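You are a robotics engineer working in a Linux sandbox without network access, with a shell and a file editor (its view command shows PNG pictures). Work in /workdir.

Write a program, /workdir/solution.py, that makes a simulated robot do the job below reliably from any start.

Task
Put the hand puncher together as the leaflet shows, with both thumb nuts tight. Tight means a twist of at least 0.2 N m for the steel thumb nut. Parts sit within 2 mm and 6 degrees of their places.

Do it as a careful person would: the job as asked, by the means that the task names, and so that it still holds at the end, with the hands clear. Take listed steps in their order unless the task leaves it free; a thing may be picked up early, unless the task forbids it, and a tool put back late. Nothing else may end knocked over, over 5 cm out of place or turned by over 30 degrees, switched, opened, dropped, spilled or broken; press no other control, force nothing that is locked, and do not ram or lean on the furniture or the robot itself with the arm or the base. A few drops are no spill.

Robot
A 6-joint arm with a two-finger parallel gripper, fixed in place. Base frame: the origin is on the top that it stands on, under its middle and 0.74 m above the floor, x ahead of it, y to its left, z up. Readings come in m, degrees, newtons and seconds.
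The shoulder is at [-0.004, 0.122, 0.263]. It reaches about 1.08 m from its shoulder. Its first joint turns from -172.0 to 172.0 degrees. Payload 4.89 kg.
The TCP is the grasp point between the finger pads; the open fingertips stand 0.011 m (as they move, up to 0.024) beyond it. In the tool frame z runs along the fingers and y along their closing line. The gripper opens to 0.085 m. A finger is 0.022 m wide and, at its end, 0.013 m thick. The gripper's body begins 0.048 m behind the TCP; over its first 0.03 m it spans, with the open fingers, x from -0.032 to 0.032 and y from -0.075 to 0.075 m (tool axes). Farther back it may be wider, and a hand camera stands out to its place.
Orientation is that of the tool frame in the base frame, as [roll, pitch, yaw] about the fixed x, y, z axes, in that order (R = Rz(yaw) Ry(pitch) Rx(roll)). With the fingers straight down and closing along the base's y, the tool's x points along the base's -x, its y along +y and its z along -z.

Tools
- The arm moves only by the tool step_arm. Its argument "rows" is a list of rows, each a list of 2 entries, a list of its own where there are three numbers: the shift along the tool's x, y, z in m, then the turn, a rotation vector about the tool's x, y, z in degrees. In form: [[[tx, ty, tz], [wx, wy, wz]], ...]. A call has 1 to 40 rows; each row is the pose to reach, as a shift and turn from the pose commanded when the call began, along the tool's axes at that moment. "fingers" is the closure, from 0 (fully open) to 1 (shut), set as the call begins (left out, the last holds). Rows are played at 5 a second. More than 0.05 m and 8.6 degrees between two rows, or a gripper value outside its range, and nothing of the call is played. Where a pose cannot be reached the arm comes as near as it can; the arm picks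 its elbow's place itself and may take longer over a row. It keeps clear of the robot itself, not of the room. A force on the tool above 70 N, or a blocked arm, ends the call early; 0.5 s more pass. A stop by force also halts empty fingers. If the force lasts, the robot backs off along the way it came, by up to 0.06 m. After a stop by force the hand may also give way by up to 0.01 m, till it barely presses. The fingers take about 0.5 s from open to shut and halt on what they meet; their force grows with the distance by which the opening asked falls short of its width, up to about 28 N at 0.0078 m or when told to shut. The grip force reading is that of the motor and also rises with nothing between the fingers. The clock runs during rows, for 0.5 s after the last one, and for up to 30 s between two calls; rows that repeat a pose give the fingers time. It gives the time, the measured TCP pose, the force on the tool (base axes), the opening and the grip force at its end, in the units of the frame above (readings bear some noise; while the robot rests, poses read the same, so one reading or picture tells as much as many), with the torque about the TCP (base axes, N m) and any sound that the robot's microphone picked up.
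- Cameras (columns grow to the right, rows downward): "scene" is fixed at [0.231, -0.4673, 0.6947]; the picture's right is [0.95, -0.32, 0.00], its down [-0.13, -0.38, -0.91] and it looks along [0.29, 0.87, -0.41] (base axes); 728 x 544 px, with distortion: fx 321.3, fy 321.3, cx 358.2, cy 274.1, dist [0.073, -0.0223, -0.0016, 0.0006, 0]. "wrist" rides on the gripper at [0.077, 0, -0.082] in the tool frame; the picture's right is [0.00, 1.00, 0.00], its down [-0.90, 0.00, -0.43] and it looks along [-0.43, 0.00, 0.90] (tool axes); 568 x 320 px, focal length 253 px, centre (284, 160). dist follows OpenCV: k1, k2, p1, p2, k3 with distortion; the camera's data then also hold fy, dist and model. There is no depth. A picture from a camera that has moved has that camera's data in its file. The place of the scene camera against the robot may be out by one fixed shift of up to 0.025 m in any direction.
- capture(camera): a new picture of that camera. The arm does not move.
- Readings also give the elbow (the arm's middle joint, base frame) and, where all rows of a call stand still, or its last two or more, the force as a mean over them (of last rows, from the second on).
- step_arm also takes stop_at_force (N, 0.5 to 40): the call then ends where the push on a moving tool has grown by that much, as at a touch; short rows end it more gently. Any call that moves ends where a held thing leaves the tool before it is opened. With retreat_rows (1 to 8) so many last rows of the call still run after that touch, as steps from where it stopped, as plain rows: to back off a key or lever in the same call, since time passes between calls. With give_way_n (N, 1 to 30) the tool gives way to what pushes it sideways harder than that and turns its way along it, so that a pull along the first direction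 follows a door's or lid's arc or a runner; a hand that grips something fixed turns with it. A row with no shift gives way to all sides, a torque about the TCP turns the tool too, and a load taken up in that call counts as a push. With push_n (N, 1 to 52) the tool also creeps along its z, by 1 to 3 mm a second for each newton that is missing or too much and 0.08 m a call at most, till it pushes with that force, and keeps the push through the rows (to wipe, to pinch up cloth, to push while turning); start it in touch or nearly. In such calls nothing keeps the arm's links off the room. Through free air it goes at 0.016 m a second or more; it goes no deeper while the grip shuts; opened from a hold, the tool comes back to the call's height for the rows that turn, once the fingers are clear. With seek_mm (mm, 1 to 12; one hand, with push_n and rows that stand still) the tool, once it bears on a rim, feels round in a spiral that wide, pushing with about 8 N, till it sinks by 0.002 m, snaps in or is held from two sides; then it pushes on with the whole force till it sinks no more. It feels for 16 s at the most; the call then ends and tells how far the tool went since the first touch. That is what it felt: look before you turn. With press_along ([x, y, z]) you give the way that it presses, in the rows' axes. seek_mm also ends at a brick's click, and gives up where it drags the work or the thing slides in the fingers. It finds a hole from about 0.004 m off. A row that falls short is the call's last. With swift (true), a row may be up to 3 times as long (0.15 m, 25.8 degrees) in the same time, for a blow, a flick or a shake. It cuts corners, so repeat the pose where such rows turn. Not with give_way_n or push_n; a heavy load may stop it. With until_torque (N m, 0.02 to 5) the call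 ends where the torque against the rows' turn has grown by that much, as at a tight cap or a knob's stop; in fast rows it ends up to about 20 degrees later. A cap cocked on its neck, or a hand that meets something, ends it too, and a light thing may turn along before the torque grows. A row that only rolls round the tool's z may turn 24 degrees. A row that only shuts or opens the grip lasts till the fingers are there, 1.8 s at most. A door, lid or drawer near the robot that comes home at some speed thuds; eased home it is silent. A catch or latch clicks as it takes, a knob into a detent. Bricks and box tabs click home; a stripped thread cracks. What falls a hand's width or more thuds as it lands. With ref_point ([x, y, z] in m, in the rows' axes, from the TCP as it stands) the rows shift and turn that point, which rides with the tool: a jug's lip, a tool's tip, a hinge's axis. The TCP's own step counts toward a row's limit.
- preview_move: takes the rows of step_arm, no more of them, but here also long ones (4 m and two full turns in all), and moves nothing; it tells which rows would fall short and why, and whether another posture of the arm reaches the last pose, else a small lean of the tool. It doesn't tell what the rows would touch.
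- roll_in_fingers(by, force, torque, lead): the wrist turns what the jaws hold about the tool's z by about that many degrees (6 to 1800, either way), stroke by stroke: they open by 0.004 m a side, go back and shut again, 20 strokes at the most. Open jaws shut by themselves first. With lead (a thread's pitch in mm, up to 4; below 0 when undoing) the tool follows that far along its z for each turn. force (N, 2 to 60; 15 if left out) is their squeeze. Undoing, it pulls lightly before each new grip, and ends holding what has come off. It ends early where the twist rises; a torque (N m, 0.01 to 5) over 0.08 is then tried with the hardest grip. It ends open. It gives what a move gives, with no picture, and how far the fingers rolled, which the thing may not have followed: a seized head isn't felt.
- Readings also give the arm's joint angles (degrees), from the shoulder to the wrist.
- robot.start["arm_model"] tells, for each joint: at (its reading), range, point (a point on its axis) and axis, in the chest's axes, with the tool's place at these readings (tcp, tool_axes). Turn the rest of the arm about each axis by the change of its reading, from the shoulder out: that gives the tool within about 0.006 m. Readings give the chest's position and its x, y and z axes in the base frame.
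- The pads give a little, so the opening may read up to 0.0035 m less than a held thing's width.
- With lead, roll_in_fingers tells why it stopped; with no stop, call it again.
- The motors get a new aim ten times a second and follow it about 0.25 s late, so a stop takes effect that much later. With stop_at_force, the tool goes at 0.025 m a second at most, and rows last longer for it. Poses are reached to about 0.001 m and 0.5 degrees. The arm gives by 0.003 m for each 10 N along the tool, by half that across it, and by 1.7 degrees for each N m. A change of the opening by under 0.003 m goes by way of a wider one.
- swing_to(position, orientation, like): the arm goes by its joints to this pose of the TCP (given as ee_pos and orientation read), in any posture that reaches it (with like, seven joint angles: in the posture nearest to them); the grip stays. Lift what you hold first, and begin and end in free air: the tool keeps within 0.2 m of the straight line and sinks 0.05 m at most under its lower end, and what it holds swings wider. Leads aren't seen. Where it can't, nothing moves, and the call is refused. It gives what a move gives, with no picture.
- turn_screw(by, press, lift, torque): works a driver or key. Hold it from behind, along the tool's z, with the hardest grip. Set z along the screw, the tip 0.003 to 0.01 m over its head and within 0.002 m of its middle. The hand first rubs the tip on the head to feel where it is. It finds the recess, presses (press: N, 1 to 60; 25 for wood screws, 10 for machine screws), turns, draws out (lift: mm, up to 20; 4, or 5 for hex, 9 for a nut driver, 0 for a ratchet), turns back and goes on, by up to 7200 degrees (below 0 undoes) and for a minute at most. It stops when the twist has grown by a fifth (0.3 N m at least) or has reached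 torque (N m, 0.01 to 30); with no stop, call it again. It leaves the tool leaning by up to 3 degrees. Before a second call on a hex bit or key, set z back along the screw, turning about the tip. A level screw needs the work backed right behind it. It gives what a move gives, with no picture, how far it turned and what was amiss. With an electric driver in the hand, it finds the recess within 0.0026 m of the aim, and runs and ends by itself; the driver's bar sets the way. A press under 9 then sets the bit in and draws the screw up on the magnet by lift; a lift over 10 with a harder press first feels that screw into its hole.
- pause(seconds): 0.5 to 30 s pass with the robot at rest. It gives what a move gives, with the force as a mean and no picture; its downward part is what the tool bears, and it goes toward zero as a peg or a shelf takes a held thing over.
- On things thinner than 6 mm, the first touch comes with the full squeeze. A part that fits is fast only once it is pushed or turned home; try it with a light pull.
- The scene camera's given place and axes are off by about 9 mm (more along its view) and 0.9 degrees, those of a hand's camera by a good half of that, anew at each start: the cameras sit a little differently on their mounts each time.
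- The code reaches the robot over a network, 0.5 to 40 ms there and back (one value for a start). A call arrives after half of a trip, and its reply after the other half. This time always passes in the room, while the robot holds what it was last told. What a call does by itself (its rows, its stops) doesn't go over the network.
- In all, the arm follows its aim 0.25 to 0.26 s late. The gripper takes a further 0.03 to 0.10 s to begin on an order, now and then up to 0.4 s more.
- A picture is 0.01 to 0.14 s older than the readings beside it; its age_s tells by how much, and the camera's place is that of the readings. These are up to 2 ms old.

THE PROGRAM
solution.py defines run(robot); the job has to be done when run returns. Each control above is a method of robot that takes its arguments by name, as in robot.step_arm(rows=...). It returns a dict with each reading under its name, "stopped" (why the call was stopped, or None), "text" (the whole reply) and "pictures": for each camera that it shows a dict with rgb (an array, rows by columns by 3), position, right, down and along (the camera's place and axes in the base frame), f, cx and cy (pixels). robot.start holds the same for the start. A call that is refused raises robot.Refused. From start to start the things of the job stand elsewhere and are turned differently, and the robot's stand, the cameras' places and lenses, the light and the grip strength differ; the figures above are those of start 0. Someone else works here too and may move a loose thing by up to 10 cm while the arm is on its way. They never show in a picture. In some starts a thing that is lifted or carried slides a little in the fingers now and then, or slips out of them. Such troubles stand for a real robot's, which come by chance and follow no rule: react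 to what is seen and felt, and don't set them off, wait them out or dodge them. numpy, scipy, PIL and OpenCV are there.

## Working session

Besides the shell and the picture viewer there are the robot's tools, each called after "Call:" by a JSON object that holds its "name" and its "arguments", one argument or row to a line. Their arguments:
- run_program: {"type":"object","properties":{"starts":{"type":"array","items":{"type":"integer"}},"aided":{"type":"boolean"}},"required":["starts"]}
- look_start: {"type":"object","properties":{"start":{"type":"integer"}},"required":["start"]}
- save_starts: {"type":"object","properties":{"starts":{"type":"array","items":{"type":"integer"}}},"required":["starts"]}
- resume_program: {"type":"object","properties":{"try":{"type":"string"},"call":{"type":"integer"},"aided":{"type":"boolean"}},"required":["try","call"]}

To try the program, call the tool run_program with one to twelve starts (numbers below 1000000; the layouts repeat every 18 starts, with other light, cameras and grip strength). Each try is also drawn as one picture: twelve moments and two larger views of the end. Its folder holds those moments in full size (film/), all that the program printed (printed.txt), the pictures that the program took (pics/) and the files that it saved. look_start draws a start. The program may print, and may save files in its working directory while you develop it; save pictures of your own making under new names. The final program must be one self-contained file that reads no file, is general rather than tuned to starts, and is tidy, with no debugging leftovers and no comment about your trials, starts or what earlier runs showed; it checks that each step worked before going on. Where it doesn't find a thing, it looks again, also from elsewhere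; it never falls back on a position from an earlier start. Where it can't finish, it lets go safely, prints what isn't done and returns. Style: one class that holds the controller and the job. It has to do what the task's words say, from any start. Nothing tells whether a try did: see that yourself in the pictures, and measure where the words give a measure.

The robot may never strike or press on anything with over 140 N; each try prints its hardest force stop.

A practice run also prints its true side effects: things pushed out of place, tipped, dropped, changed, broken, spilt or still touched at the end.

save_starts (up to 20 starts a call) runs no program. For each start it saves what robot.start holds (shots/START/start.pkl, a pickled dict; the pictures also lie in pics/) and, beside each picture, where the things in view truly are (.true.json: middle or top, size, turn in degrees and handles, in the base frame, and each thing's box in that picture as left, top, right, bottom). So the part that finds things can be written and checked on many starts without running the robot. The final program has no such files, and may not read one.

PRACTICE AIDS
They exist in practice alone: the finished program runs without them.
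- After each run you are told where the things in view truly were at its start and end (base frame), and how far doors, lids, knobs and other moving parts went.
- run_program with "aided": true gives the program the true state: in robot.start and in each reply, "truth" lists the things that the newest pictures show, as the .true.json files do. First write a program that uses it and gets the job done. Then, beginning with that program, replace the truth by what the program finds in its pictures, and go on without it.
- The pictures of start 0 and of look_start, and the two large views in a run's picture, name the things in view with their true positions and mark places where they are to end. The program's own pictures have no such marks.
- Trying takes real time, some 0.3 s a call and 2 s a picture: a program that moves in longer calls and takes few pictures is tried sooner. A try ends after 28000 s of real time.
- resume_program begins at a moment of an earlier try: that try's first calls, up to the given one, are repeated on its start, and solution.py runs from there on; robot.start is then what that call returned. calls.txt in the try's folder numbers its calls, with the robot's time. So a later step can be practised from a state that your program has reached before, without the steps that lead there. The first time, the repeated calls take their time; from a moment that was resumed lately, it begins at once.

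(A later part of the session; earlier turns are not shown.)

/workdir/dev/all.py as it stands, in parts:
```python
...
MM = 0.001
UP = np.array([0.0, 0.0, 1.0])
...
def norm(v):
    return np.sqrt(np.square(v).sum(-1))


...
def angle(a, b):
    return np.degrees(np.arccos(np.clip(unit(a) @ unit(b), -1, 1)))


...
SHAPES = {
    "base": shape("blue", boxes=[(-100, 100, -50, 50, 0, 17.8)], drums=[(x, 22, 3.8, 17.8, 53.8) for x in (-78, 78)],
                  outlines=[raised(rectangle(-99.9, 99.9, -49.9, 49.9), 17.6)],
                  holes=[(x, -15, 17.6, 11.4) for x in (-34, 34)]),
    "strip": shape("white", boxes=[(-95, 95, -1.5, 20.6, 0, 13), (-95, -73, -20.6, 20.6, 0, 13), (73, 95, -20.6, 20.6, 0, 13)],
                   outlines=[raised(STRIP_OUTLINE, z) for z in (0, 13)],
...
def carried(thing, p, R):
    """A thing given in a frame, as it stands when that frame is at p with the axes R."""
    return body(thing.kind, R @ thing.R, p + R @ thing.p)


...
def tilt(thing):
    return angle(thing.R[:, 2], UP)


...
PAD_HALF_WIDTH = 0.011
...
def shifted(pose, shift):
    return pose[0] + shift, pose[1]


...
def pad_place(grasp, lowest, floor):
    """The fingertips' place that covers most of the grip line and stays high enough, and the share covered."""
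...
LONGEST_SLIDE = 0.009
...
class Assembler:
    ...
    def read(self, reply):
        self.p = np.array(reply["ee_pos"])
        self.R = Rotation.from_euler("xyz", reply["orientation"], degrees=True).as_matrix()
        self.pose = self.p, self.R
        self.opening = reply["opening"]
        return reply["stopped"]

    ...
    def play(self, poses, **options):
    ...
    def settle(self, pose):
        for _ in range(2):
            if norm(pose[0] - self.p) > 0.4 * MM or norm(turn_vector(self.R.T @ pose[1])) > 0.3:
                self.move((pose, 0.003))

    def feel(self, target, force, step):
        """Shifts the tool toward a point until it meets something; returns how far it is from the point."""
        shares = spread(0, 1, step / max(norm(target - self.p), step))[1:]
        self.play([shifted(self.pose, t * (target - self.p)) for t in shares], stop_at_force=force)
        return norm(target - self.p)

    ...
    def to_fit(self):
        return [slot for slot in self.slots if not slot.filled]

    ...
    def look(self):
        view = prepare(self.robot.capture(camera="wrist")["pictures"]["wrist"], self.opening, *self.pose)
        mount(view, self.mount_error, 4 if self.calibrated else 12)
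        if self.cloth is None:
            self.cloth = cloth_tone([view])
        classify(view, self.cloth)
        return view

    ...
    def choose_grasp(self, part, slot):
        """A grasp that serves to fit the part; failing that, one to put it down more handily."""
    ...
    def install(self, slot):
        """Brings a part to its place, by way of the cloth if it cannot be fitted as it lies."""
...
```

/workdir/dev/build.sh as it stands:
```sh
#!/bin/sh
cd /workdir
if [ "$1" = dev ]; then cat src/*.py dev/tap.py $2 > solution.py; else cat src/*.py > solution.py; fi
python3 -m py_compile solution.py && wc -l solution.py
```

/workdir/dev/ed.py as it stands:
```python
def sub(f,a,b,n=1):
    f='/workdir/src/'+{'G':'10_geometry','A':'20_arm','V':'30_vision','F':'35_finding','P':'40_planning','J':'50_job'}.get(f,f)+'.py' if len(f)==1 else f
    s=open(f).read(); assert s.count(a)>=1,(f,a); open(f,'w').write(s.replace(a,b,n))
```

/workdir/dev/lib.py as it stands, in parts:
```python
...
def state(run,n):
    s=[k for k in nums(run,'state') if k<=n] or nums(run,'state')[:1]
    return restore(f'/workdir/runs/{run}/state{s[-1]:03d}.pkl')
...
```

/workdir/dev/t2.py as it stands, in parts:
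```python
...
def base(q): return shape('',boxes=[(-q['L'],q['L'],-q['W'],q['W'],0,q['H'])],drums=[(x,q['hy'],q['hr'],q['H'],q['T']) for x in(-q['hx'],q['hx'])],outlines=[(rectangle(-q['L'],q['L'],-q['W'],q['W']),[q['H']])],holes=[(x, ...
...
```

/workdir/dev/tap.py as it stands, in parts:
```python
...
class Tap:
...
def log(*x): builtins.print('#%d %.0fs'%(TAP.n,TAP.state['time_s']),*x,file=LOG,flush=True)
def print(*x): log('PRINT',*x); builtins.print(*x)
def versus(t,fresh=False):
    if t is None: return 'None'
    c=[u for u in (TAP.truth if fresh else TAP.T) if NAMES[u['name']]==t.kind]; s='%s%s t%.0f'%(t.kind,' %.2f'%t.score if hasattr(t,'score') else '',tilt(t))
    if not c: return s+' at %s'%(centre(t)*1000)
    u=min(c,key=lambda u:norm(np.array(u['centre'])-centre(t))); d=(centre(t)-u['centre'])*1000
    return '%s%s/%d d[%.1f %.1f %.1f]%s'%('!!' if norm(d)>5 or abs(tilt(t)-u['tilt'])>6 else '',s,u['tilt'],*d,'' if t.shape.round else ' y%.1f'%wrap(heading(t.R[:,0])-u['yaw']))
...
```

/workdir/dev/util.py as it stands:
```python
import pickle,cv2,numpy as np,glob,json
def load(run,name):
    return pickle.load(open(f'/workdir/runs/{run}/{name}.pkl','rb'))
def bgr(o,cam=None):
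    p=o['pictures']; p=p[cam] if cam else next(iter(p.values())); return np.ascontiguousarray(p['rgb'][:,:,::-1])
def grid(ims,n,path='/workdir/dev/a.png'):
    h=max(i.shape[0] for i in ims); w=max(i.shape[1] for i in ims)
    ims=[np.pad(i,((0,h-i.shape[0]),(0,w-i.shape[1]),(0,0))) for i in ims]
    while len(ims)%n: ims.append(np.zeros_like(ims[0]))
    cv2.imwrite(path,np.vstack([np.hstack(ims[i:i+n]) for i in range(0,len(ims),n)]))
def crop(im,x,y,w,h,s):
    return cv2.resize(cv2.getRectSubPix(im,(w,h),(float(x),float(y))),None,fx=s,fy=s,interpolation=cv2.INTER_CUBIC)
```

```bash
cd /workdir; sed -n 95,146p runs/021_start81/log.txt | cut -c1-200; grep -h "lower_into" runs/0{13,19,20,21}_start*/log.txt | wc -l; for f in runs/0{13,19,20,21}_start*/log.txt; do grep -A2 "lower_into" $f | grep -B1 "roll_in" | grep lower_into | sed "s|^|$f |" | cut -c6-100; done
```

```text
#416 852s inspect nut 0.74 t0/0 d[0.2 0.6 -0.7] r0.72 cpu2
#416 852s choose_grasp direct True lean 0 slant 0 open 41 cost 0.01 cpu0
#424 866s see_held [-0.41 -0.02 -0.18] [-0.01 -3.48 -0.  ] model: nut t0/2 d[0.4 0.0 -0.7] open 26.8 cpu0
#425 867s pick support 0.59 open 26.8 cpu0
#425 867s     route [100, 100, 97] 67
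#428 873s see_held [-1.24  0.03 -0.06] [ 0.01  0.84 -0.  ] model: nut t0/2 d[0.1 0.3 -0.5] open 26.8 cpu0
#428 873s locate_base support 0.95 base t0/0 d[0.1 1.2 -0.1] y0.1 cpu0
#431 879s lower_into True [-0.31 -1.18  8.7 ] cpu0
#432 898s     roll_in_fingers  the grip shut on nothing 150.0 [-0.1 -0.3 -0.2]
#433 900s     roll_in_fingers  the jaws are shut, and hold nothing 0.0 [ 0.5  0.4 -0.2]
#434 902s     roll_in_fingers  the jaws are shut, and hold nothing 0.0 [ 0.3 -0.3 -0.1]
#435 904s     roll_in_fingers  the jaws are shut, and hold nothing 0.0 [-1.   0.7  0.3]
#436 906s     roll_in_fingers  the jaws are shut, and hold nothing 0.0 [-0.2 -0.3 -0.4]
#437 908s     roll_in_fingers  the jaws are shut, and hold nothing 0.0 [0.1 0.  0.4]
#443 916s locate_base support 0.88 base t0/0 d[0.4 0.5 -0.1] y-0.1 cpu0
#443 916s seated None | support 0.22 colour 0.81 !!nut t1/2 d[0.5 -0.9 -18.6] off [ 0.02 -0.36  0.02] cpu0
#443 916s PRINT Setback: the nut does not sit in its place.
#452 929s overview base t0/0 d[0.4 -0.2 -0.1] y-0.2, board 0.87 t0/0 d[-0.7 -0.0 -0.5] y-0.1, leaflet 0.84 t0/0 d[-0.8 -3.9 -0.5] y-0.1 cpu1
#456 936s locate_base support 0.90 base t0/0 d[0.3 0.4 -0.1] y-0.2 cpu0
#456 936s seated None | support 0.19 colour 0.82 !!nut t1/2 d[-42.5 149.4 -19.3] off [-0.26 -0.05 -0.64] cpu0
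#460 942s locate_base support 0.86 base t0/0 d[0.5 0.6 -0.1] y-0.1 cpu0
#460 942s seated None | support 0.23 colour 0.92 !!nut t0/2 d[1.3 -0.4 -20.5] off [ 0.57  0.05 -1.81] cpu0
#464 947s locate_base support 0.89 base t0/0 d[0.1 0.4 -0.1] y-0.3 cpu0
#464 947s seated ok | support 0.90 colour 0.98 bar t0/0 d[0.8 -0.3 -0.1] y-0.1 off [ 0.13  0.31 -0.07] cpu0
#492 981s survey board 0.92 t0/0 d[-0.0 0.2 -0.5] y-0.0, leaflet 0.80 t0/0 d[-0.4 -3.3 -0.5] y0.1, spring 0.89 t0/0 d[0.4 -0.2 0.0], pin 0.80 t0/0 d[-0.4 -0.3 0.3], nut 0.80 t0/0 d[0.3 -0.0 -0.6], spr
#496 1016s inspect nut 0.75 t0/0 d[0.6 -0.1 -0.6] r0.75 cpu2
#496 1016s choose_grasp direct True lean 0 slant 0 open 35 cost 1.64 cpu0
#504 1030s see_held [-0.31 -0.01  0.14] [-0.   -4.92 -0.  ] model: nut t0/2 d[0.0 -0.3 -0.6] open 27.7 cpu0
#505 1032s pick support 0.65 open 27.7 cpu0
#505 1032s     route [100, 100, 97] 68
#508 1038s see_held [-0.46 -0.02  0.79] [ 0.01 -3.45  0.  ] model: nut t0/2 d[-0.1 0.4 0.1] open 27.7 cpu0
#508 1038s locate_base support 0.98 base t0/0 d[-0.1 0.5 -0.1] y-0.2 cpu0
#509 1041s lower_into True [-0.32 -0.17  7.49] cpu0
#510 1100s     roll_in_fingers  None 1020.0 [ 0.4  0.8 -0.1]
#511 1167s     roll_in_fingers  None 1080.0 [-0.1  0.9 -0.1]
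#512 1189s     roll_in_fingers  the twist at the wrist rose to the torque asked for 64.0 [0.6 0.4 0. ]
#518 1197s locate_base support 0.90 base t0/0 d[0.3 0.2 -0.1] y0.6 cpu0
#518 1197s seated ok | support 0.76 colour 0.95 nut t2/0 d[-0.2 -0.1 0.6] off [-0.15 -0.15  0.33] cpu0
#522 1205s inspect nut 0.73 t0/0 d[-1.0 0.1 -0.7] r0.80 cpu2
#522 1205s choose_grasp direct True lean 0 slant 0 open 41 cost 0.06 cpu1
#530 1219s see_held [-0.39 -0.01 -0.13] [ 0.01  0.86 -0.  ] model: nut t0/2 d[-0.6 -0.7 -0.6] open 27.3 cpu0
#531 1221s pick support 0.60 open 27.3 cpu0
#531 1221s     route [100, 100, 97] 67
#534 1229s see_held [ 0.98  0.11 -1.76] [ 0.03  2.09 -0.  ] model: nut t0/2 d[-0.3 -0.7 -1.0] open 27.3 cpu0
#534 1229s locate_base support 0.97 base t0/0 d[-0.1 0.5 -0.1] y0.3 cpu0
#537 1235s lower_into True [0.59 0.83 7.52] cpu0
#538 1305s     roll_in_fingers  None 1160.0 [0.4 0.3 0.7]
#539 1363s     roll_in_fingers  None 900.0 [ 0.3 -0.4  0.6]
#540 1386s     roll_in_fingers  the twist at the wrist rose to the torque asked for 111.0 [ 0.  -0.2 -0.5]
#546 1394s locate_base support 0.93 base t0/0 d[-0.3 0.9 -0.1] y-0.5 cpu0
#546 1394s seated ok | support 0.74 colour 0.98 nut t1/0 d[1.0 -0.6 0.6] off [ 0.36 -0.79  0.28] cpu0
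#550 1399s locate_base support 0.90 base t0/0 d[0.0 0.6 -0.1] y-0.4 cpu0
249
013_start54/log.txt #309 754s lower_into True [-0.16 -0.04  8.27] cpu0
013_start54/log.txt #386 1032s lower_into True [-0.67  0.23  8.28] cpu0
013_start55/log.txt #176 417s lower_into True [-0.23 -1.49  7.56] cpu0
013_start55/log.txt #203 610s lower_into True [0.1  0.15 6.85] cpu0
013_start56/log.txt #195 446s lower_into True [ 0.02 -0.27  6.91] cpu0
013_start56/log.txt #220 620s lower_into True [ 0.2  -0.23  7.65] cpu0
013_start59/log.txt #173 432s lower_into True [0.45 0.24 7.41] cpu0
013_start59/log.txt #198 626s lower_into True [-0.32 -0.01  7.77] cpu0
013_start61/log.txt #193 467s lower_into True [-0.18 -0.88  7.09] cpu0
013_start61/log.txt #221 680s lower_into True [0.37 0.65 6.92] cpu0
013_start63/log.txt #256 634s lower_into True [-0.18 -0.6   7.07] cpu0
013_start63/log.txt #283 840s lower_into True [-0.36  0.17  7.  ] cpu0
019_start65/log.txt #276 586s lower_into True [0.73 0.09 6.95] cpu0
019_start65/log.txt #320 807s lower_into True [0.44 0.25 9.09] cpu0
019_start67/log.txt #177 387s lower_into True [-1.21 -0.02  7.47] cpu0
019_start67/log.txt #204 580s lower_into True [-0.33 -0.37  7.42] cpu0
019_start68/log.txt #188 402s lower_into True [ 0.21 -0.26  7.38] cpu0
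019_start68/log.txt #303 786s lower_into True [ 0.8  -0.84  7.14] cpu0
020_start69/log.txt #233 494s lower_into True [0.11 0.39 7.73] cpu0
020_start69/log.txt #260 686s lower_into True [-0.44  0.39  7.13] cpu0
020_start70/log.txt #176 384s lower_into True [ 0.48 -0.38  7.32] cpu0
020_start70/log.txt #203 576s lower_into True [-0.52  0.27  7.14] cpu0
020_start71/log.txt #172 356s lower_into True [-0.54 -0.42  7.56] cpu0
020_start71/log.txt #197 540s lower_into True [-0.57 -0.33  7.63] cpu0
020_start72/log.txt #193 427s lower_into True [ 0.34 -0.    7.18] cpu0
020_start72/log.txt #220 622s lower_into True [-0.28 -0.32  6.84] cpu0
020_start73/log.txt #172 367s lower_into True [0.02 0.49 7.59] cpu0
020_start73/log.txt #198 548s lower_into True [-0.03  0.43  7.11] cpu0
020_start74/log.txt #337 696s lower_into True [-0.17  0.27  8.5 ] cpu0
020_start74/log.txt #362 877s lower_into True [ 0.26 -0.98  8.82] cpu0
020_start75/log.txt #258 549s lower_into True [ 0.26 -0.32  7.09] cpu0
020_start76/log.txt #148 317s lower_into True [ 0.5  -0.76  6.81] cpu0
020_start76/log.txt #174 491s lower_into True [-0.48 -0.79  6.45] cpu0
021_start70/log.txt #201 446s lower_into True [0.04 0.65 6.94] cpu0
021_start70/log.txt #229 644s lower_into True [0.09 0.23 6.94] cpu0
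021_start75/log.txt #247 507s lower_into True [-0.2   0.29  7.19] cpu0
021_start75/log.txt #273 702s lower_into True [ 0.48 -0.17  7.69] cpu0
021_start77/log.txt #178 392s lower_into True [0.26 0.03 6.66] cpu0
021_start77/log.txt #206 586s lower_into True [-0.45 -0.43  7.43] cpu0
021_start78/log.txt #184 386s lower_into True [-0.31  0.12  7.16] cpu0
021_start78/log.txt #211 568s lower_into True [-0.08  0.23  7.36] cpu0
021_start79/log.txt #270 592s lower_into True [ 0.64 -0.01  7.67] cpu0
021_start79/log.txt #298 798s lower_into True [-0.04  0.43  7.7 ] cpu0
021_start80/log.txt #174 366s lower_into True [ 0.73 -0.68  7.  ] cpu0
021_start80/log.txt #201 539s lower_into True [-0.69  0.29  6.76] cpu0
021_start81/log.txt #431 879s lower_into True [-0.31 -1.18  8.7 ] cpu0
021_start81/log.txt #509 1041s lower_into True [-0.32 -0.17  7.49] cpu0
021_start81/log.txt #537 1235s lower_into True [0.59 0.83 7.52] cpu0
021_start82/log.txt #159 335s lower_into True [0.22 0.42 6.97] cpu0
021_start82/log.txt #205 568s lower_into True [-0.65  1.14  6.99] cpu0
```

```bash
cd /workdir; sed -n 4,60p runs/021_start81/log.txt | cut -c1-220
```

```text
#35 88s inspect die 0.76 t87/90 d[-0.3 -1.1 -0.9] r1.09 cpu2
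#35 88s choose_grasp direct False lean 39 slant 54 open 36 cost 3.17 cpu0
#40 104s     blocked 2.6 None [0.1 0.3 0. ]
#43 105s see_held [-1.24  0.07  0.1 ] [0.01 3.41 0.01] model: die t93/90 d[-0.4 0.1 -0.7] open 21.4 cpu0
#44 107s     step_arm  stopped in row 7: the held thing left the tool; the commanded pose is   [0.6 0.5 0.4]
#44 107s PRINT Setback: the die is no longer in the fingers.
#53 122s overview base t0/0 d[0.6 -0.2 -0.1] y0.1, board 0.82 t0/0 d[-0.6 -0.0 -0.5] y-0.1, leaflet 0.82 t0/0 d[-1.3 -3.4 -0.5] y-0.2 cpu1
#57 130s locate_base support 0.92 base t0/0 d[0.3 -0.1 -0.1] y0.1 cpu0
#57 130s seated None | support 0.54 colour 0.00 !!die t0/0 d[-348.4 499.9 7.5] off [-0.75  0.21 -3.38] cpu0
#61 135s locate_base support 0.94 base t0/0 d[0.5 0.2 -0.1] y0.1 cpu0
#61 135s seated None | support 0.57 colour 0.00 !!die t1/0 d[-329.0 435.7 6.6] off [-0.32  0.97 -4.29] cpu0
#89 169s survey board 0.83 t0/0 d[-0.1 0.3 -0.5] y-0.1, leaflet 0.79 t0/0 d[-0.7 -3.0 -0.5] y0.1, strip 0.89 t0/0 d[0.7 0.2 -0.5] y-0.0, bar 0.79 t12/12 d[-0.7 0.7 0.6] y-0.1, spring 0.88 t0/0 d[0.4 0.2 0.0], spring 0.83
#93 204s inspect die 0.74 t0/0 d[0.5 -0.0 -0.5] r1.08 cpu1
#93 204s choose_grasp direct False lean 39 slant 39 open 36 cost 1.60 cpu1
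#101 219s see_held [-1.64  0.05  1.86] [ 0.01 -2.36  0.01] model: die t0/0 d[-0.5 0.6 -0.5] open 21.1 cpu0
#102 221s pick support 0.70 open 21.1 cpu0
#102 221s     route [90, 90, 56] 68
#106 236s set_down at [ 653.02 -295.45   -0.08] tilt 0 low 0.7 cpu0
#111 245s inspect die 0.85 t0/0 d[0.1 0.3 -0.5] r0.72 cpu2
#111 245s choose_grasp direct True lean 0 slant 0 open 36 cost 0.01 cpu1
#119 258s see_held [-0.11 -0.08 -0.26] [-0.01  2.2   0.  ] model: die t0/0 d[-0.5 -0.1 -0.5] open 21.8 cpu0
#120 261s     step_arm  stopped in row 7: the held thing left the tool; the commanded pose is   [ 0.7  0.9 -0.3]
#120 261s PRINT Setback: the die is no longer in the fingers.
#129 275s overview base t0/0 d[0.4 -0.3 -0.1] y0.2, board 0.81 t0/0 d[-0.8 -0.1 -0.5] y-0.1, leaflet 0.83 t0/0 d[-1.3 -3.7 -0.5] y-0.1 cpu2
#133 283s locate_base support 0.93 base t0/0 d[0.3 -0.1 -0.1] y0.0 cpu0
#133 283s seated None | support 0.56 colour 0.00 !!die t0/0 d[-113.5 171.0 7.7] off [-0.86  0.25 -3.19] cpu0
#137 289s locate_base support 0.94 base t0/0 d[0.6 0.3 -0.1] y0.1 cpu0
#137 289s seated None | support 0.55 colour 0.00 !!die t0/0 d[-94.0 106.9 7.0] off [-0.43  1.05 -3.92] cpu0
#180 344s survey board 0.83 t0/0 d[-0.1 0.4 -0.5] y-0.1, leaflet 0.85 t0/0 d[-0.6 -2.5 -0.5] y0.1, strip 0.91 t0/0 d[0.6 0.4 -0.5] y-0.1, bar 0.80 t12/12 d[-0.5 0.8 0.6] y-0.1, spring 0.89 t0/0 d[0.5 0.2 -0.0], die 0.89 
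#184 380s PRINT Setback: the die is not where it was.
#194 396s overview base t0/0 d[0.7 -0.4 -0.1] y0.2, board 0.82 t0/0 d[-0.7 -0.1 -0.5] y-0.0, leaflet 0.84 t0/0 d[-1.2 -3.8 -0.5] y-0.1 cpu1
#198 404s locate_base support 0.93 base t0/0 d[0.3 -0.2 -0.1] y0.0 cpu0
#198 404s seated None | support 0.55 colour 0.00 !!die t1/0 d[-113.3 170.9 7.6] off [-0.8   0.36 -3.26] cpu0
#202 409s locate_base support 0.95 base t0/0 d[0.8 0.2 -0.1] y0.1 cpu0
#202 409s seated None | support 0.54 colour 0.00 !!die t0/0 d[-93.9 106.8 7.5] off [-0.51  1.13 -3.4 ] cpu0
#260 485s survey board 0.81 t0/0 d[-0.1 0.3 -0.5] y-0.1, leaflet 0.85 t0/0 d[-0.5 -2.6 -0.5] y0.1, strip 0.88 t0/0 d[0.6 0.3 -0.5] y-0.1, bar 0.80 t12/12 d[-0.6 0.4 0.3] y-0.2, spring 0.89 t0/0 d[0.6 0.2 0.0], spring 0.8
#264 522s inspect die 0.75 t0/0 d[-0.1 -0.5 -0.5] r0.70 cpu1
#264 522s choose_grasp direct True lean 0 slant 0 open 36 cost 0.08 cpu0
#272 536s see_held [-0.24 -0.03 -0.58] [ 0.01  2.17 -0.  ] model: die t0/0 d[-0.1 -0.3 -0.5] open 22.0 cpu0
#273 538s pick support 0.75 open 22.0 cpu0
#273 538s     route [80, 102, 102] 73
#276 545s see_held [-0.08 -0.02  0.04] [ 0.   -0.86  0.  ] model: die t0/1 d[-0.1 0.1 0.6] open 22.0 cpu0
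#276 545s locate_base support 0.92 base t0/0 d[0.8 -0.4 -0.1] y0.1 cpu0
#279 552s lower_into True [-0.93  0.52 -0.33] cpu0
#286 562s locate_base support 0.91 base t0/0 d[0.8 0.0 -0.1] y0.2 cpu0
#286 562s seated ok | support 0.89 colour 0.48 die t1/0 d[-0.1 -0.5 -0.1] off [-0.9  -0.05  0.  ] cpu0
#291 576s inspect !!die 0.89 t0/180 d[-0.0 0.5 -0.5] r1.11 cpu2
#291 576s choose_grasp direct False lean 48 slant 48 open 36 cost 1.89 cpu1
#299 590s see_held [-2.02 -0.06  3.18] [0.01 3.27 0.01] model: !!die t0/180 d[-0.1 -0.4 -0.5] open 21.7 cpu0
#300 592s pick support 0.74 open 21.7 cpu0
#300 592s     route [100, 100, 57] 66
#304 607s set_down at [ 659.93 -295.05    0.12] tilt 0 low 0.9 cpu0
#309 618s inspect !!die 0.85 t0/0 d[16.2 1.6 -0.5] r0.72 cpu1
#309 618s choose_grasp direct True lean 0 slant 0 open 36 cost 0.01 cpu1
#317 631s see_held [-1.02  0.02  1.17] [-0.02 -0.61 -0.  ] model: !!die t0/180 d[0.0 -0.3 -0.5] open 21.7 cpu0
#318 633s pick support 0.65 open 21.7 cpu0
#318 633s     route [72, 102, 102] 72
```

```bash
cd /workdir; cat dev/lab3.py; cat dev/drop.py; sed -n 425,434p runs/021_start81/calls.txt | cut -c1-200
```

```text
def assemble(self):
    self.slots=[s for s in self.slots if s.kind=='nut']
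    keep=STANCES['nut']
    for part in [p for p in self.loose if p.kind=='nut']:
        for st in (LYING,(180,),LYING,UPRIGHT,LYING,(180,)):
            STANCES['nut']=(st,)
            part=self.inspect(part); log('  axis',part.R[:,2])
            g,_=self.choose_grasp(part,None)
            if not g: break
            self.pick(part,g); part=self.set_down(); log('  put axis',part.R[:,2])
    STANCES['nut']=keep
    Assembler.assemble=lambda s:None
    for slot in self.slots: self.install(slot)
Assembler.assemble=assemble

_travel=Assembler.travel; DROPPED=set(); RNG=[]
def travel(self,pose):
    if not RNG: RNG.append(np.random.default_rng(int(abs(self.robot.start['pictures']['wrist']['rgb'].astype(int).sum()))))
    key=self.held and (self.held.kind,len(self.fitted()))
    if key and key not in DROPPED:
        DROPPED.add(key)
        legs=route(self.pose,pose,self.opening,self.things(),self.held)
        if legs and RNG[0].random()<.75:
            poses,start=[],self.pose
            for end,step in legs: poses+=between(start,end,step); start=end
            k=max(3,int((len(poses)-3)*RNG[0].uniform(.15,1)))
            self.play(poses[:k]); kind,self.held=self.held.kind,None
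            log('DROP',kind,self.p,'from base',relative(body('die',np.eye(3),self.p),self.base.p,self.base.R).p*1000)
            self.play(poses[k:k+3],fingers=float(max(0,1-(self.opening+.008)/FULL_OPENING)))
            raise Setback('lab drop')
    _travel(self,pose)
Assembler.travel=travel
425 867.4 s step_arm
426 872.2 s step_arm
427 873.1 s step_arm
428 873.1 s capture
429 874.8 s step_arm
430 876.2 s step_arm
431 878.8 s step_arm
432 898.0 s roll_in_fingers
433 900.0 s roll_in_fingers
434 902.0 s roll_in_fingers
```

```bash
cd /workdir; cat > /tmp/e.py <<'E'
from ed import sub
sub('P','''        for rise in np.array([0, 2, 5, 9, 14]) * MM:
            tips, cover = pad_place(grasp, lowest, floor + rise)
''','''        least = floor
        for rise in np.array([2, 3, 4, 5, 0]) * MM:
            tips, cover = pad_place(grasp, lowest, least)
            least = tips[2] - PAD_HALF_WIDTH * abs(grasp.R[2, 0]) + rise
''')
E
cd dev; PYTHONPATH=. python3 /tmp/e.py
cat > t42.py <<'E'
from lib import *
import time
a=state('021_start70',355)
for p in a.loose: print(p.kind,p.p,tilt(p))
part=min([p for p in a.loose if p.kind=='pin'],key=lambda p:norm(p.p-a.base.p))
slot=a.to_fit()[0]
for part in a.loose:
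    t=time.time(); g,d=a.choose_grasp(part,slot); print(d,g and (g.cost,angle(g.R[:,2],-UP),g.opening),time.time()-t)
E
python3 t42.py
cat > lab4.py <<'E'

import glob
def lower_lab(self, slot, end):
    for off in [(0,0),(1,0),(0,1),(-1,0),(0,-1),(1.6,0),(0,1.6),(-1.6,0),(0,-1.6),(2.5,0),(0,2.5),(-2.5,0),(0,-2.5),(3.5,0)]:
        e=shifted(end,np.r_[off,0]*MM)
        self.settle(shifted(e, (slot.depth + LONGEST_SLIDE) * UP))
        self.feel(e[0]-0.003*UP,4,MM)
        a=(self.p-end[0])*1000; f=np.array(TAP.state['ft_force'])
        self.look(); t=versus(carried(self.held,*self.pose),True)
        st=self.play([self.pose]*2,push_n=6,seek_mm=3,press_along=(-UP@self.R).tolist())
        b=(self.p-end[0])*1000
        self.feel(np.r_[self.p[:2],end[0][2]-.003],4,MM)
        c=(self.p-end[0])*1000
        self.look(); t2=versus(carried(self.held,*self.pose),True)
        log('LAB',off,a,f,b,c,t,t2)
        self.feel(np.r_[self.p[:2], end[0][2] + slot.depth + 0.012], 15, 0.003)
    raise SystemExit
Assembler.lower_into=lower_lab
def run(robot):
    global TAP
    TAP=Tap(robot); a=Assembler(TAP)
    vars(a).update(pickle.load(open('/workdir/runs/021_start81/state416.pkl','rb'))); a.read(robot.start)
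    a.board=a.scenery[0]
    for t in a.loose+a.scenery+a.slots+[a.base]: t.shape=SHAPES[t.kind]
    try: a.install(a.to_fit()[0])
    except SystemExit: pass
    except Exception: log(traceback.format_exc())
E
cd ..; dev/build.sh dev dev/lab4.py
```

```text
pin [ 0.742 -0.446  0.011] 0.003233509634999258
True (np.float64(0.2004773752064833), np.float64(0.003233509634999258), 0.0415) 1.6077027320861816
1760 solution.py
```

Call:
{"name": "resume_program", "arguments": {
  "try": "021_start81",
  "call": 416,
  "aided": true
}}

```text
start 81: the program ran to its end; ended at 846 s after 4 calls; force stops 0; side effects: none; picture: runs/022_start81/film.png
truly, at the start (base frame, m): hand punch base middle [0.526, -0.163, 0.027], turned 106.0 degrees; stop strip middle [0.811, -0.504, 0.016], turned 135.0 degrees; guide bar middle [0.729, -0.594, 0.014], turned -42.0 degrees; punch die middle [0.879, -0.626, 0.009], turned -162.0 degrees; rubber spring middle [0.589, -0.326, 0.01], turned -49.0 degrees; punch pin middle [0.585, -0.499, 0.024], turned 5.0 degrees; punch die middle [0.938, -0.563, 0.011], turned -139.0 degrees; rubber spring middle [0.643, -0.38, 0.01], turned 112.0 degrees; punch pin middle [0.487, -0.299, 0.024], turned -31.0 degrees; steel thumb nut middle [0.745, -0.284, 0.008], turned -43.0 degrees; steel thumb nut middle [0.416, -0.369, 0.008], turned 9.0 degrees; plate cleaner cap middle [0.198, -0.58, 0.231], turned 150.0 degrees; plate cleaner flip lid middle [0.183, -0.606, 0.254], turned to 125.0 degrees (shut 0.0, open 140.0); plate cleaner bottle middle [0.198, -0.58, 0.119], turned 150.0 degrees; leaflet middle [0.533, -0.66, 0.133], turned 131.0 degrees
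truly, at the end (base frame, m): hand punch base middle [0.526, -0.163, 0.027], turned 106.0 degrees; stop strip middle [0.514, -0.166, 0.025], turned 106.0 degrees; guide bar middle [0.535, -0.158, 0.044], turned 110.0 degrees; punch die middle [0.609, -0.265, 0.009], turned -155.0 degrees; rubber spring middle [0.589, -0.326, 0.01], turned -49.0 degrees; punch pin middle [0.585, -0.499, 0.024], turned 5.0 degrees; punch die middle [0.531, -0.126, 0.02], turned -161.0 degrees; rubber spring middle [0.643, -0.38, 0.01], turned 112.0 degrees; punch pin middle [0.487, -0.299, 0.024], turned -31.0 degrees; steel thumb nut middle [0.745, -0.284, 0.008], turned -43.0 degrees; steel thumb nut middle [0.416, -0.369, 0.008], turned 9.0 degrees; punch parts board middle [0.778, -0.481, 0.021], turned 135.0 degrees; leaflet middle [0.533, -0.66, 0.133], turned 131.0 degrees
truly, parts that move: plate cleaner flip lid turns from 0 (shut) to 140 (open) degrees: 125 at the start, 125 to 125 on the way, 125 at the end
```

```bash
cd /workdir; python3 - <<'E'
s=open('dev/lab4.py').read()
s=s[:s.index('def run(robot)')].replace('raise SystemExit','raise Done')+'''
class Done(Exception): pass
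def assemble(self):
    self.slots=[s for s in self.slots if s.kind=='nut']
    try: self.install(self.slots[0])
    except Done: pass
Assembler.assemble=assemble
'''
open('dev/lab4.py','w').write(s)
E
dev/build.sh dev dev/lab4.py
```

```text
1758 solution.py
```

Call:
{"name": "run_program", "arguments": {
  "starts": [76,80],
  "aided": true
}}

```text
start 76: the program ran to its end; ended at 414 s after 232 calls; force stops 0; side effects: none; picture: runs/023_start76/film.png
truly, at the start (base frame, m): hand punch base middle [0.493, 0.013, 0.027], turned -94.0 degrees; stop strip middle [0.88, 0.004, 0.016], turned 178.0 degrees; guide bar middle [0.985, -0.077, 0.016], turned 178.0 degrees; punch die middle [0.765, -0.207, 0.009], turned 43.0 degrees; rubber spring middle [0.797, -0.053, 0.019], turned 84.0 degrees; punch pin middle [0.792, 0.061, 0.033], turned 130.0 degrees; punch die middle [0.676, 0.121, 0.009], turned 46.0 degrees; rubber spring middle [1.027, 0.075, 0.01], turned -103.0 degrees; punch pin middle [0.65, -0.052, 0.024], turned 14.0 degrees; steel thumb nut middle [0.797, -0.149, 0.008], turned 170.0 degrees; steel thumb nut middle [0.623, -0.117, 0.008], turned -34.0 degrees; plate cleaner cap middle [0.5, -0.47, 0.231], turned -165.0 degrees; plate cleaner bottle middle [0.5, -0.47, 0.119], turned -165.0 degrees; plate cleaner flip lid middle [0.508, -0.499, 0.254], turned to 125.0 degrees (shut 0.0, open 140.0); punch parts board middle [0.84, -0.002, 0.021], turned 178.0 degrees; leaflet middle [0.807, -0.356, 0.133], turned -177.0 degrees
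truly, at the end (base frame, m): hand punch base middle [0.494, 0.013, 0.027], turned -94.0 degrees; stop strip middle [0.88, 0.004, 0.016], turned 178.0 degrees; guide bar middle [0.985, -0.077, 0.016], turned 178.0 degrees; punch die middle [0.765, -0.207, 0.009], turned 43.0 degrees; rubber spring middle [0.85, -0.063, 0.019], turned 84.0 degrees; punch pin middle [0.792, 0.061, 0.033], turned 130.0 degrees; punch die middle [0.676, 0.121, 0.009], turned 46.0 degrees; rubber spring middle [1.027, 0.075, 0.01], turned -103.0 degrees; punch pin middle [0.65, -0.052, 0.024], turned 14.0 degrees; steel thumb nut middle [0.615, 0.005, 0.008], turned -165.0 degrees; steel thumb nut middle [0.522, 0.089, 0.06], turned -19.0 degrees
truly, parts that move: plate cleaner flip lid turns from 0 (shut) to 140 (open) degrees: 125 at the start, 125 to 125 on the way, 125 at the end
Setback: the nut is no longer in the fingers.
Not done: fit a nut, tighten a nut, tighten a nut.

start 80: the program ran to its end; ended at 597 s after 325 calls; force stops 0; side effects: none; picture: runs/023_start80/film.png
truly, at the start (base frame, m): hand punch base middle [0.559, 0.039, 0.027], turned -179.0 degrees; stop strip middle [0.93, 0.017, 0.016], turned 180.0 degrees; guide bar middle [0.93, -0.061, 0.016], turned 180.0 degrees; punch die middle [0.815, -0.129, 0.009], turned -104.0 degrees; rubber spring middle [0.663, -0.073, 0.01], turned -152.0 degrees; punch pin middle [0.704, -0.145, 0.024], turned 72.0 degrees; punch die middle [1.063, -0.02, 0.009], turned 4.0 degrees; rubber spring middle [0.675, 0.122, 0.01], turned -78.0 degrees; punch pin middle [0.939, 0.105, 0.033], turned 131.0 degrees; steel thumb nut middle [0.535, -0.055, 0.008], turned -6.0 degrees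; steel thumb nut middle [0.716, -0.092, 0.008], turned -46.0 degrees; plate cleaner cap middle [0.55, -0.47, 0.231], turned -165.0 degrees
truly, at the end (base frame, m): hand punch base middle [0.561, 0.04, 0.027], turned -179.0 degrees; stop strip middle [0.93, 0.017, 0.016], turned 180.0 degrees; guide bar middle [0.93, -0.061, 0.016], turned 180.0 degrees; punch die middle [0.815, -0.129, 0.009], turned -104.0 degrees; rubber spring middle [0.663, -0.073, 0.01], turned -152.0 degrees; punch pin middle [0.704, -0.145, 0.024], turned 72.0 degrees; punch die middle [1.063, -0.02, 0.009], turned 4.0 degrees; rubber spring middle [0.675, 0.122, 0.01], turned -78.0 degrees; punch pin middle [0.939, 0.105, 0.033], turned 131.0 degrees; steel thumb nut middle [0.64, 0.02, 0.06], turned 78.0 degrees; steel thumb nut middle [0.566, -0.11, 0.008], turned -75.0 degrees; plate cleaner cap middle [0.55, -0.47, 0.231], turned -165.0 degrees; plate cleaner flip lid middle [0.558, -0.499, 0.254], turned to 125.0 degrees (shut 0.0, open 140.0)
truly, parts that move: plate cleaner flip lid turns from 0 (shut) to 140 (open) degrees: 125 at the start, 125 to 125 on the way, 125 at the end
Setback: the nut is no longer in the fingers.
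Setback: something is in the way to the nut.
Not done: fit a nut, tighten a nut, tighten a nut.
```

```bash
cd /workdir; grep -hE "LAB|seek|PRINT|see_held|locate" runs/023_start*/log.txt | cut -c1-220
```

```text
#42 98s see_held [-0.43  0.03  0.02] [ 0.01 -1.08  0.  ] model: nut t0/2 d[-0.6 0.4 -0.7] open 27.2 cpu0
#46 106s see_held [-0.58  0.01  0.33] [ 0.03 -0.22 -0.  ] model: nut t0/2 d[-0.3 0.2 -0.4] open 27.2 cpu0
#46 106s locate_base support 0.98 base t0/0 d[-0.0 0.3 -0.1] y0.2 cpu0
#51 116s     step_arm seek stopped in row 2: it sank and bears again, or is held from two sides;   [0.1 1.1 0.7]
#53 117s LAB (0, 0) [0.11 0.36 7.51] [ 0.2  0.1 -0.7] [ 0.11 -0.14  7.21] [ 0.11 -0.14  7.21] nut t0/0 d[0.2 1.0 -0.2] nut t1/0 d[0.2 0.7 -0.4]
#55 120s PRINT Setback: the nut is no longer in the fingers.
#68 142s locate_base support 0.89 base t0/0 d[0.1 0.8 -0.1] y-0.3 cpu0
#72 147s locate_base support 0.96 base t0/0 d[0.2 0.2 -0.1] y-0.4 cpu0
#108 207s see_held [-0.36  0.11 -0.57] [ 0.01  0.59 -0.  ] model: nut t0/0 d[-0.2 0.4 -0.6] open 26.3 cpu0
#112 217s see_held [-0.9   0.06 -0.04] [ 0.01  0.55 -0.  ] model: nut t0/0 d[0.7 -0.5 -0.4] open 26.3 cpu0
#112 217s locate_base support 0.81 base t0/0 d[0.1 0.4 -0.1] y-0.5 cpu0
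#117 227s     step_arm seek stopped in row 2: it sank and bears again, or is held from two sides;   [ 0.1 -0.7 -0.1]
#119 228s LAB (0, 0) [ 0.05  0.1  18.66] [-0.1  0.3  1.4] [-1.65 -1.5  18.86] [-1.35 -1.4  18.76] nut t0/0 d[0.1 -0.5 -4.0] nut t1/1 d[-0.0 -0.0 -3.9]
#125 238s     step_arm seek stopped in row 2: it sank and bears again, or is held from two sides;   [0.3 0.6 1. ]
#127 239s LAB (1, 0) [ 0.45  0.9  18.66] [-0.5  0.   0.4] [-1.05  0.3  19.26] [-0.75  0.2  18.96] nut t0/0 d[-0.5 0.3 -4.0] nut t1/1 d[0.6 0.4 -3.7]
#133 261s     step_arm seek None  [ 8.5 -3.2  5.5]
#135 263s LAB (0, 1) [ 0.35  0.7  18.66] [ 2.6 -1.8  1. ] [-0.95  0.2  18.66] [-0.95  0.1  18.76] nut t0/0 d[0.5 0.2 -4.0] nut t1/1 d[-0.6 -0.5 -3.9]
#141 272s     step_arm seek stopped in row 2: it sank and bears again, or is held from two sides;   [ 0.3 -0.3  1.1]
#143 273s LAB (-1, 0) [-0.35 -0.1  18.86] [ 0.2 -0.3  1. ] [-2.55 -2.8  18.86] [-2.45 -2.8  18.86] nut t0/0 d[-0.1 0.4 -3.8] nut t0/0 d[-0.2 -0.4 -3.8]
#149 283s     step_arm seek stopped in row 2: it sank and bears again, or is held from two sides;   [ 0.9 -1.1  0. ]
#151 284s LAB (0, -1) [-0.65 -0.6  18.66] [-0.3 -0.2  1.1] [-1.55 -0.6  18.96] [-1.35 -0.7  18.86] nut t0/0 d[-0.5 -0.2 -4.0] nut t1/1 d[0.0 -0.4 -3.8]
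#157 294s     step_arm seek stopped in row 2: it sank and bears again, or is held from two sides;   [ 1.1 -0.4  0.2]
#159 295s LAB (1.6, 0) [ 1.05  0.6  18.86] [-2.7  1.6  2. ] [-2.35 -1.3  19.16] [-2.05 -1.4  18.96] nut t0/0 d[0.1 0.1 -3.8] nut t1/1 d[0.4 -0.1 -3.7]
#165 305s     step_arm seek stopped in row 2: it sank and bears again, or is held from two sides;   [-0.3  0.5  0.9]
#167 306s LAB (0, 1.6) [ 0.55  1.3  18.56] [ 2.9 -1.  -0.9] [ 1.75  1.8  18.46] [ 1.75  1.8  18.46] nut t0/0 d[-0.3 -0.4 -4.1] nut t1/1 d[-0.5 0.3 -4.2]
#173 316s     step_arm seek stopped in row 2: it sank and bears again, or is held from two sides;   [-0.7  0.1 -0.6]
#175 317s LAB (-1.6, 0) [-0.75 -0.1  18.96] [ 2.  -1.2  1. ] [-0.15 -0.4  18.76] [-0.15 -0.4  18.76] nut t1/1 d[0.5 0.3 -3.7] nut t0/1 d[-0.2 -0.0 -3.9]
#181 326s     step_arm seek stopped in row 2: it sank and bears again, or is held from two sides;   [ 1.1 -0.9  0.4]
#183 327s LAB (0, -1.6) [-0.45 -0.8  18.86] [-3.1  1.6  1.3] [-3.35 -3.3  18.96] [-3.05 -3.4  18.66] nut t0/0 d[-0.4 -0.3 -3.8] nut t1/1 d[0.4 -0.1 -4.0]
#189 340s     step_arm seek stopped in row 2: it sank and bears again, or is held from two sides;   [-1.3  1.2  1.4]
#191 341s LAB (2.5, 0) [ 2.75  0.6  19.96] [-0.4 -0.2  0.9] [ 2.55  3.7  18.76] [ 2.45  3.7  18.66] nut t0/0 d[-0.2 0.0 -3.7] nut t0/0 d[-0.6 0.2 -4.0]
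#197 350s     step_arm seek stopped in row 2: it sank and bears again, or is held from two sides;   [ 0.6  0.  -0.3]
#199 351s LAB (0, 2.5) [ 0.55  1.8  18.96] [ 2.5 -1.3  1. ] [ 1.25  1.4  18.56] [ 1.25  1.5  18.56] nut t0/0 d[-0.3 0.3 -3.7] nut t1/1 d[0.2 0.1 -4.1]
#205 368s     step_arm seek stopped in row 2: it sank and bears again, or is held from two sides;   [ 0.9 -1.   0.7]
#207 369s LAB (-2.5, 0) [-2.15 -0.1  19.66] [ 1.4 -1.4  0.9] [-2.65 -3.1  18.56] [-2.65 -3.1  18.46] nut t0/1 d[-0.0 0.2 -4.0] nut t0/0 d[-0.5 -0.8 -4.2]
#213 382s     step_arm seek stopped in row 2: it sank and bears again, or is held from two sides;   [-0.4  0.8  0.3]
#215 383s LAB (0, -2.5) [ 0.15 -2.3  20.16] [0.2 0.2 0.1] [ 0.95  1.4  18.66] [ 0.95  1.5  18.56] nut t0/0 d[0.2 0.1 -4.5] nut t0/0 d[-0.0 0.0 -4.1]
#221 394s     step_arm seek stopped in row 2: it sank and bears again, or is held from two sides;   [-0.2  0.2  0.8]
#223 395s LAB (3.5, 0) [ 3.65  0.   20.36] [ 0.4 -0.4  2. ] [ 1.45  2.2  18.56] [ 1.45  2.2  18.56] nut t0/0 d[-0.3 -0.6 -4.3] nut t0/0 d[-0.5 -0.2 -4.1]
#232 414s PRINT Not done: fit a nut, tighten a nut, tighten a nut.
#40 94s see_held [-0.49  0.12  0.16] [ 0.03 -0.81  0.  ] model: nut t0/1 d[-0.1 0.5 -0.6] open 26.9 cpu0
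#44 102s see_held [-1.13  0.04  0.8 ] [ 0.01 -1.3   0.  ] model: nut t0/1 d[0.4 0.6 0.1] open 26.9 cpu0
#44 102s locate_base support 0.95 base t0/0 d[-0.7 0.6 -0.1] y0.0 cpu0
#49 112s     step_arm seek stopped in row 2: it sank and bears again, or is held from two sides;   [ 0.3 -0.2  0.4]
#51 113s LAB (0, 0) [ 0.29 -0.44  7.43] [-0.7  0.   0.3] [ 0.19 -0.54  7.03] [ 0.19 -0.54  7.03] nut t0/0 d[-0.0 0.5 -0.2] nut t1/0 d[0.1 0.5 -0.6]
#57 125s     step_arm seek stopped in row 2: it sank and bears again, or is held from two sides;   [ 0.  -0.2 -0.5]
#59 126s LAB (1, 0) [ 0.59 -0.24  7.13] [-0.1  0.2  0.5] [ 0.29 -0.54  6.13] [ 0.29 -0.54  6.13] nut t0/0 d[0.2 0.7 -0.5] nut t0/0 d[0.1 0.4 -1.5]
#65 151s     step_arm seek None  [ 2.1 -1.4  1.9]
#67 152s LAB (0, 1) [2.29 0.26 9.83] [  1.7  -1.  -11.9] [ 3.09 -0.44  5.83] [ 3.09 -0.44  5.83] nut t0/1 d[0.0 -0.8 0.2] nut t0/0 d[-0.3 -0.4 -1.8]
#73 163s     step_arm seek stopped in row 2: it sank and bears again, or is held from two sides;   [-3.8  0.7 -1.5]
#75 165s LAB (-1, 0) [ 1.09 -0.54 12.23] [  5.   -0.7 -10.8] [ 2.89 -1.24  6.83] [ 2.89 -1.24  6.83] nut t0/2 d[-0.2 -0.7 -0.4] nut t1/0 d[0.4 -0.3 -0.8]
#81 176s     step_arm seek stopped in row 2: it sank and bears again, or is held from two sides;   [-2.9  0.5 -1.9]
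#83 177s LAB (0, -1) [ 1.39 -2.24 13.73] [  4.6  -2.1 -11.3] [ 2.59 -2.24 10.83] [ 2.59 -2.24 10.83] nut t0/1 d[0.1 -0.3 3.1] nut t0/0 d[0.2 -0.3 3.2]
#85 180s PRINT Setback: the nut is no longer in the fingers.
#98 202s locate_base support 0.88 base t0/0 d[0.1 -0.4 -0.1] y0.5 cpu0
#102 207s locate_base support 0.96 base t0/0 d[0.4 -0.4 -0.1] y0.6 cpu0
#148 298s PRINT Setback: something is in the way to the nut.
#161 318s locate_base support 0.81 base t0/0 d[0.0 -0.5 -0.1] y0.4 cpu0
#165 324s locate_base support 0.94 base t0/0 d[0.3 -0.2 -0.1] y0.5 cpu0
#201 383s see_held [-0.16  0.05 -0.15] [ 0.03 -1.76  0.  ] model: nut t0/1 d[0.0 -0.2 -0.6] open 26.4 cpu0
#205 390s see_held [ 1.99  0.06 -1.89] [ 0.01 -4.4   0.  ] model: nut t0/2 d[-0.0 -0.2 -0.4] open 25.9 cpu0
#205 390s locate_base support 0.83 base t0/0 d[-0.3 -0.5 -0.1] y0.5 cpu0
#210 406s     step_arm seek stopped in row 2: it sank and bears again, or is held from two sides;   [ 1.5 -0.6  0.5]
#212 407s LAB (0, 0) [ 0.67  0.13 19.54] [-0.3  0.4  1.1] [-2.23  0.13 19.84] [-2.13  0.23 19.84] nut t0/0 d[-0.0 -0.2 -3.1] nut t1/1 d[0.2 -0.4 -2.8]
#218 417s     step_arm seek stopped in row 2: it sank and bears again, or is held from two sides;   [ 0.4 -0.8  1.5]
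#220 418s LAB (1, 0) [ 1.37  0.03 19.64] [-0.1  0.2  0. ] [-1.83 -0.17 19.54] [-1.63 -0.07 19.64] nut t0/0 d[-0.4 -0.3 -3.0] nut t1/1 d[-0.2 0.4 -3.0]
#226 428s     step_arm seek stopped in row 2: it sank and bears again, or is held from two sides;   [ 0.8  0.  -0.5]
#228 429s LAB (0, 1) [-0.13  0.53 19.84] [ 1.4 -1.6  1. ] [ 0.07 -1.37 19.44] [ 0.07 -1.37 19.44] nut t0/0 d[0.1 0.2 -2.8] nut t0/1 d[0.3 0.4 -3.2]
#234 440s     step_arm seek stopped in row 2: it sank and bears again, or is held from two sides;   [-0.8  0.7  0.9]
#236 441s LAB (-1, 0) [-0.93  0.13 19.54] [ 0.  -0.2  0.9] [ 2.27  0.23 19.84] [ 2.27  0.23 19.84] nut t0/0 d[0.3 -0.3 -3.1] nut t1/1 d[0.3 -0.0 -2.8]
#242 451s     step_arm seek stopped in row 2: it sank and bears again, or is held from two sides;   [ 0.7 -1.6 -0.1]
#244 453s LAB (0, -1) [-0.13 -0.87 19.54] [0.  0.  1.3] [-3.13 -0.77 19.74] [-2.93 -0.67 19.84] nut t0/0 d[0.0 -0.2 -3.1] nut t1/1 d[-0.5 -0.2 -2.8]
#250 463s     step_arm seek stopped in row 2: it sank and bears again, or is held from two sides;   [ 0.1 -1.   1. ]
#252 464s LAB (1.6, 0) [ 2.37  1.03 19.54] [0.2 0.8 0.5] [-0.83  0.63 19.94] [-0.63  0.53 19.74] nut t0/0 d[-0.4 -0.4 -3.1] nut t1/1 d[-0.2 -0.1 -2.9]
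#258 475s     step_arm seek stopped in row 2: it sank and bears again, or is held from two sides;   [-0.3  0.8  0.8]
#260 476s LAB (0, 1.6) [ 0.07  1.13 20.34] [ 1.1 -1.2  2.2] [ 2.67  0.53 19.54] [ 2.67  0.43 19.64] nut t0/0 d[0.2 -0.3 -3.3] nut t1/1 d[-0.4 0.3 -3.0]
#266 497s     step_arm seek stopped in row 2: it sank and bears again, or is held from two sides;   [ 0.5 -0.8  1.9]
#268 498s LAB (-1.6, 0) [-1.03 -0.47 19.84] [ 0.1 -1.6  1. ] [-1.73 -0.27 19.64] [-1.53 -0.47 19.54] nut t0/0 d[0.2 0.1 -2.8] nut t1/0 d[-0.2 -0.0 -3.1]
#274 508s     step_arm seek stopped in row 2: it sank and bears again, or is held from two sides;   [-0.8 -0.2  1. ]
#276 509s LAB (0, -1.6) [-0.23 -1.27 19.74] [-0.5  1.9  1.5] [-1.93 -0.67 19.74] [-1.83 -0.57 19.74] nut t0/0 d[0.0 0.4 -2.9] nut t1/1 d[-0.4 -0.1 -2.9]
#282 519s     step_arm seek stopped in row 2: it sank and bears again, or is held from two sides;   [ 1.2 -0.1  0.2]
#284 520s LAB (2.5, 0) [ 2.87  0.43 19.64] [-2.5  1.8  1. ] [ 1.37  1.43 19.74] [ 1.37  1.43 19.74] nut t0/0 d[0.1 0.1 -3.0] nut t1/1 d[-0.2 0.0 -2.9]
#290 538s     step_arm seek stopped in row 2: it sank and bears again, or is held from two sides;   [ 0.8 -1.4  1.9]
#292 539s LAB (0, 2.5) [-0.23  2.23 20.74] [ 0.4 -0.5  1.3] [-2.53 -1.57 19.54] [-2.33 -1.47 19.54] nut t0/0 d[0.1 -0.2 -2.9] nut t0/0 d[-0.1 0.1 -3.1]
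#298 550s     step_arm seek stopped in row 2: it sank and bears again, or is held from two sides;   [-1.1  0.1  1.4]
#300 552s LAB (-2.5, 0) [-1.73  0.43 20.54] [ 1.3 -1.2  3.2] [ 1.47 -0.57 19.64] [ 1.47 -0.57 19.64] nut t0/0 d[-0.4 0.0 -3.1] nut t1/1 d[0.4 0.3 -3.0]
#306 564s     step_arm seek stopped in row 2: it sank and bears again, or is held from two sides;   [ 0.2 -0.8  0.6]
#308 565s LAB (0, -2.5) [-0.23 -3.37 20.94] [0.3 0.6 1.6] [-4.83 -2.67 19.44] [-4.83 -2.67 19.44] nut t0/0 d[0.0 0.3 -2.7] nut t1/1 d[0.4 -0.3 -3.2]
#314 578s     step_arm seek stopped in row 2: it sank and bears again, or is held from two sides;   [ 1.  -1.4  0.6]
#316 578s LAB (3.5, 0) [ 5.07  0.43 20.74] [1.9 0.5 1.8] [ 1.67  1.53 19.64] [ 1.77  1.43 19.54] nut t0/0 d[0.3 0.1 -2.9] nut t1/1 d[0.1 -0.1 -3.1]
#325 597s PRINT Not done: fit a nut, tighten a nut, tighten a nut.
```

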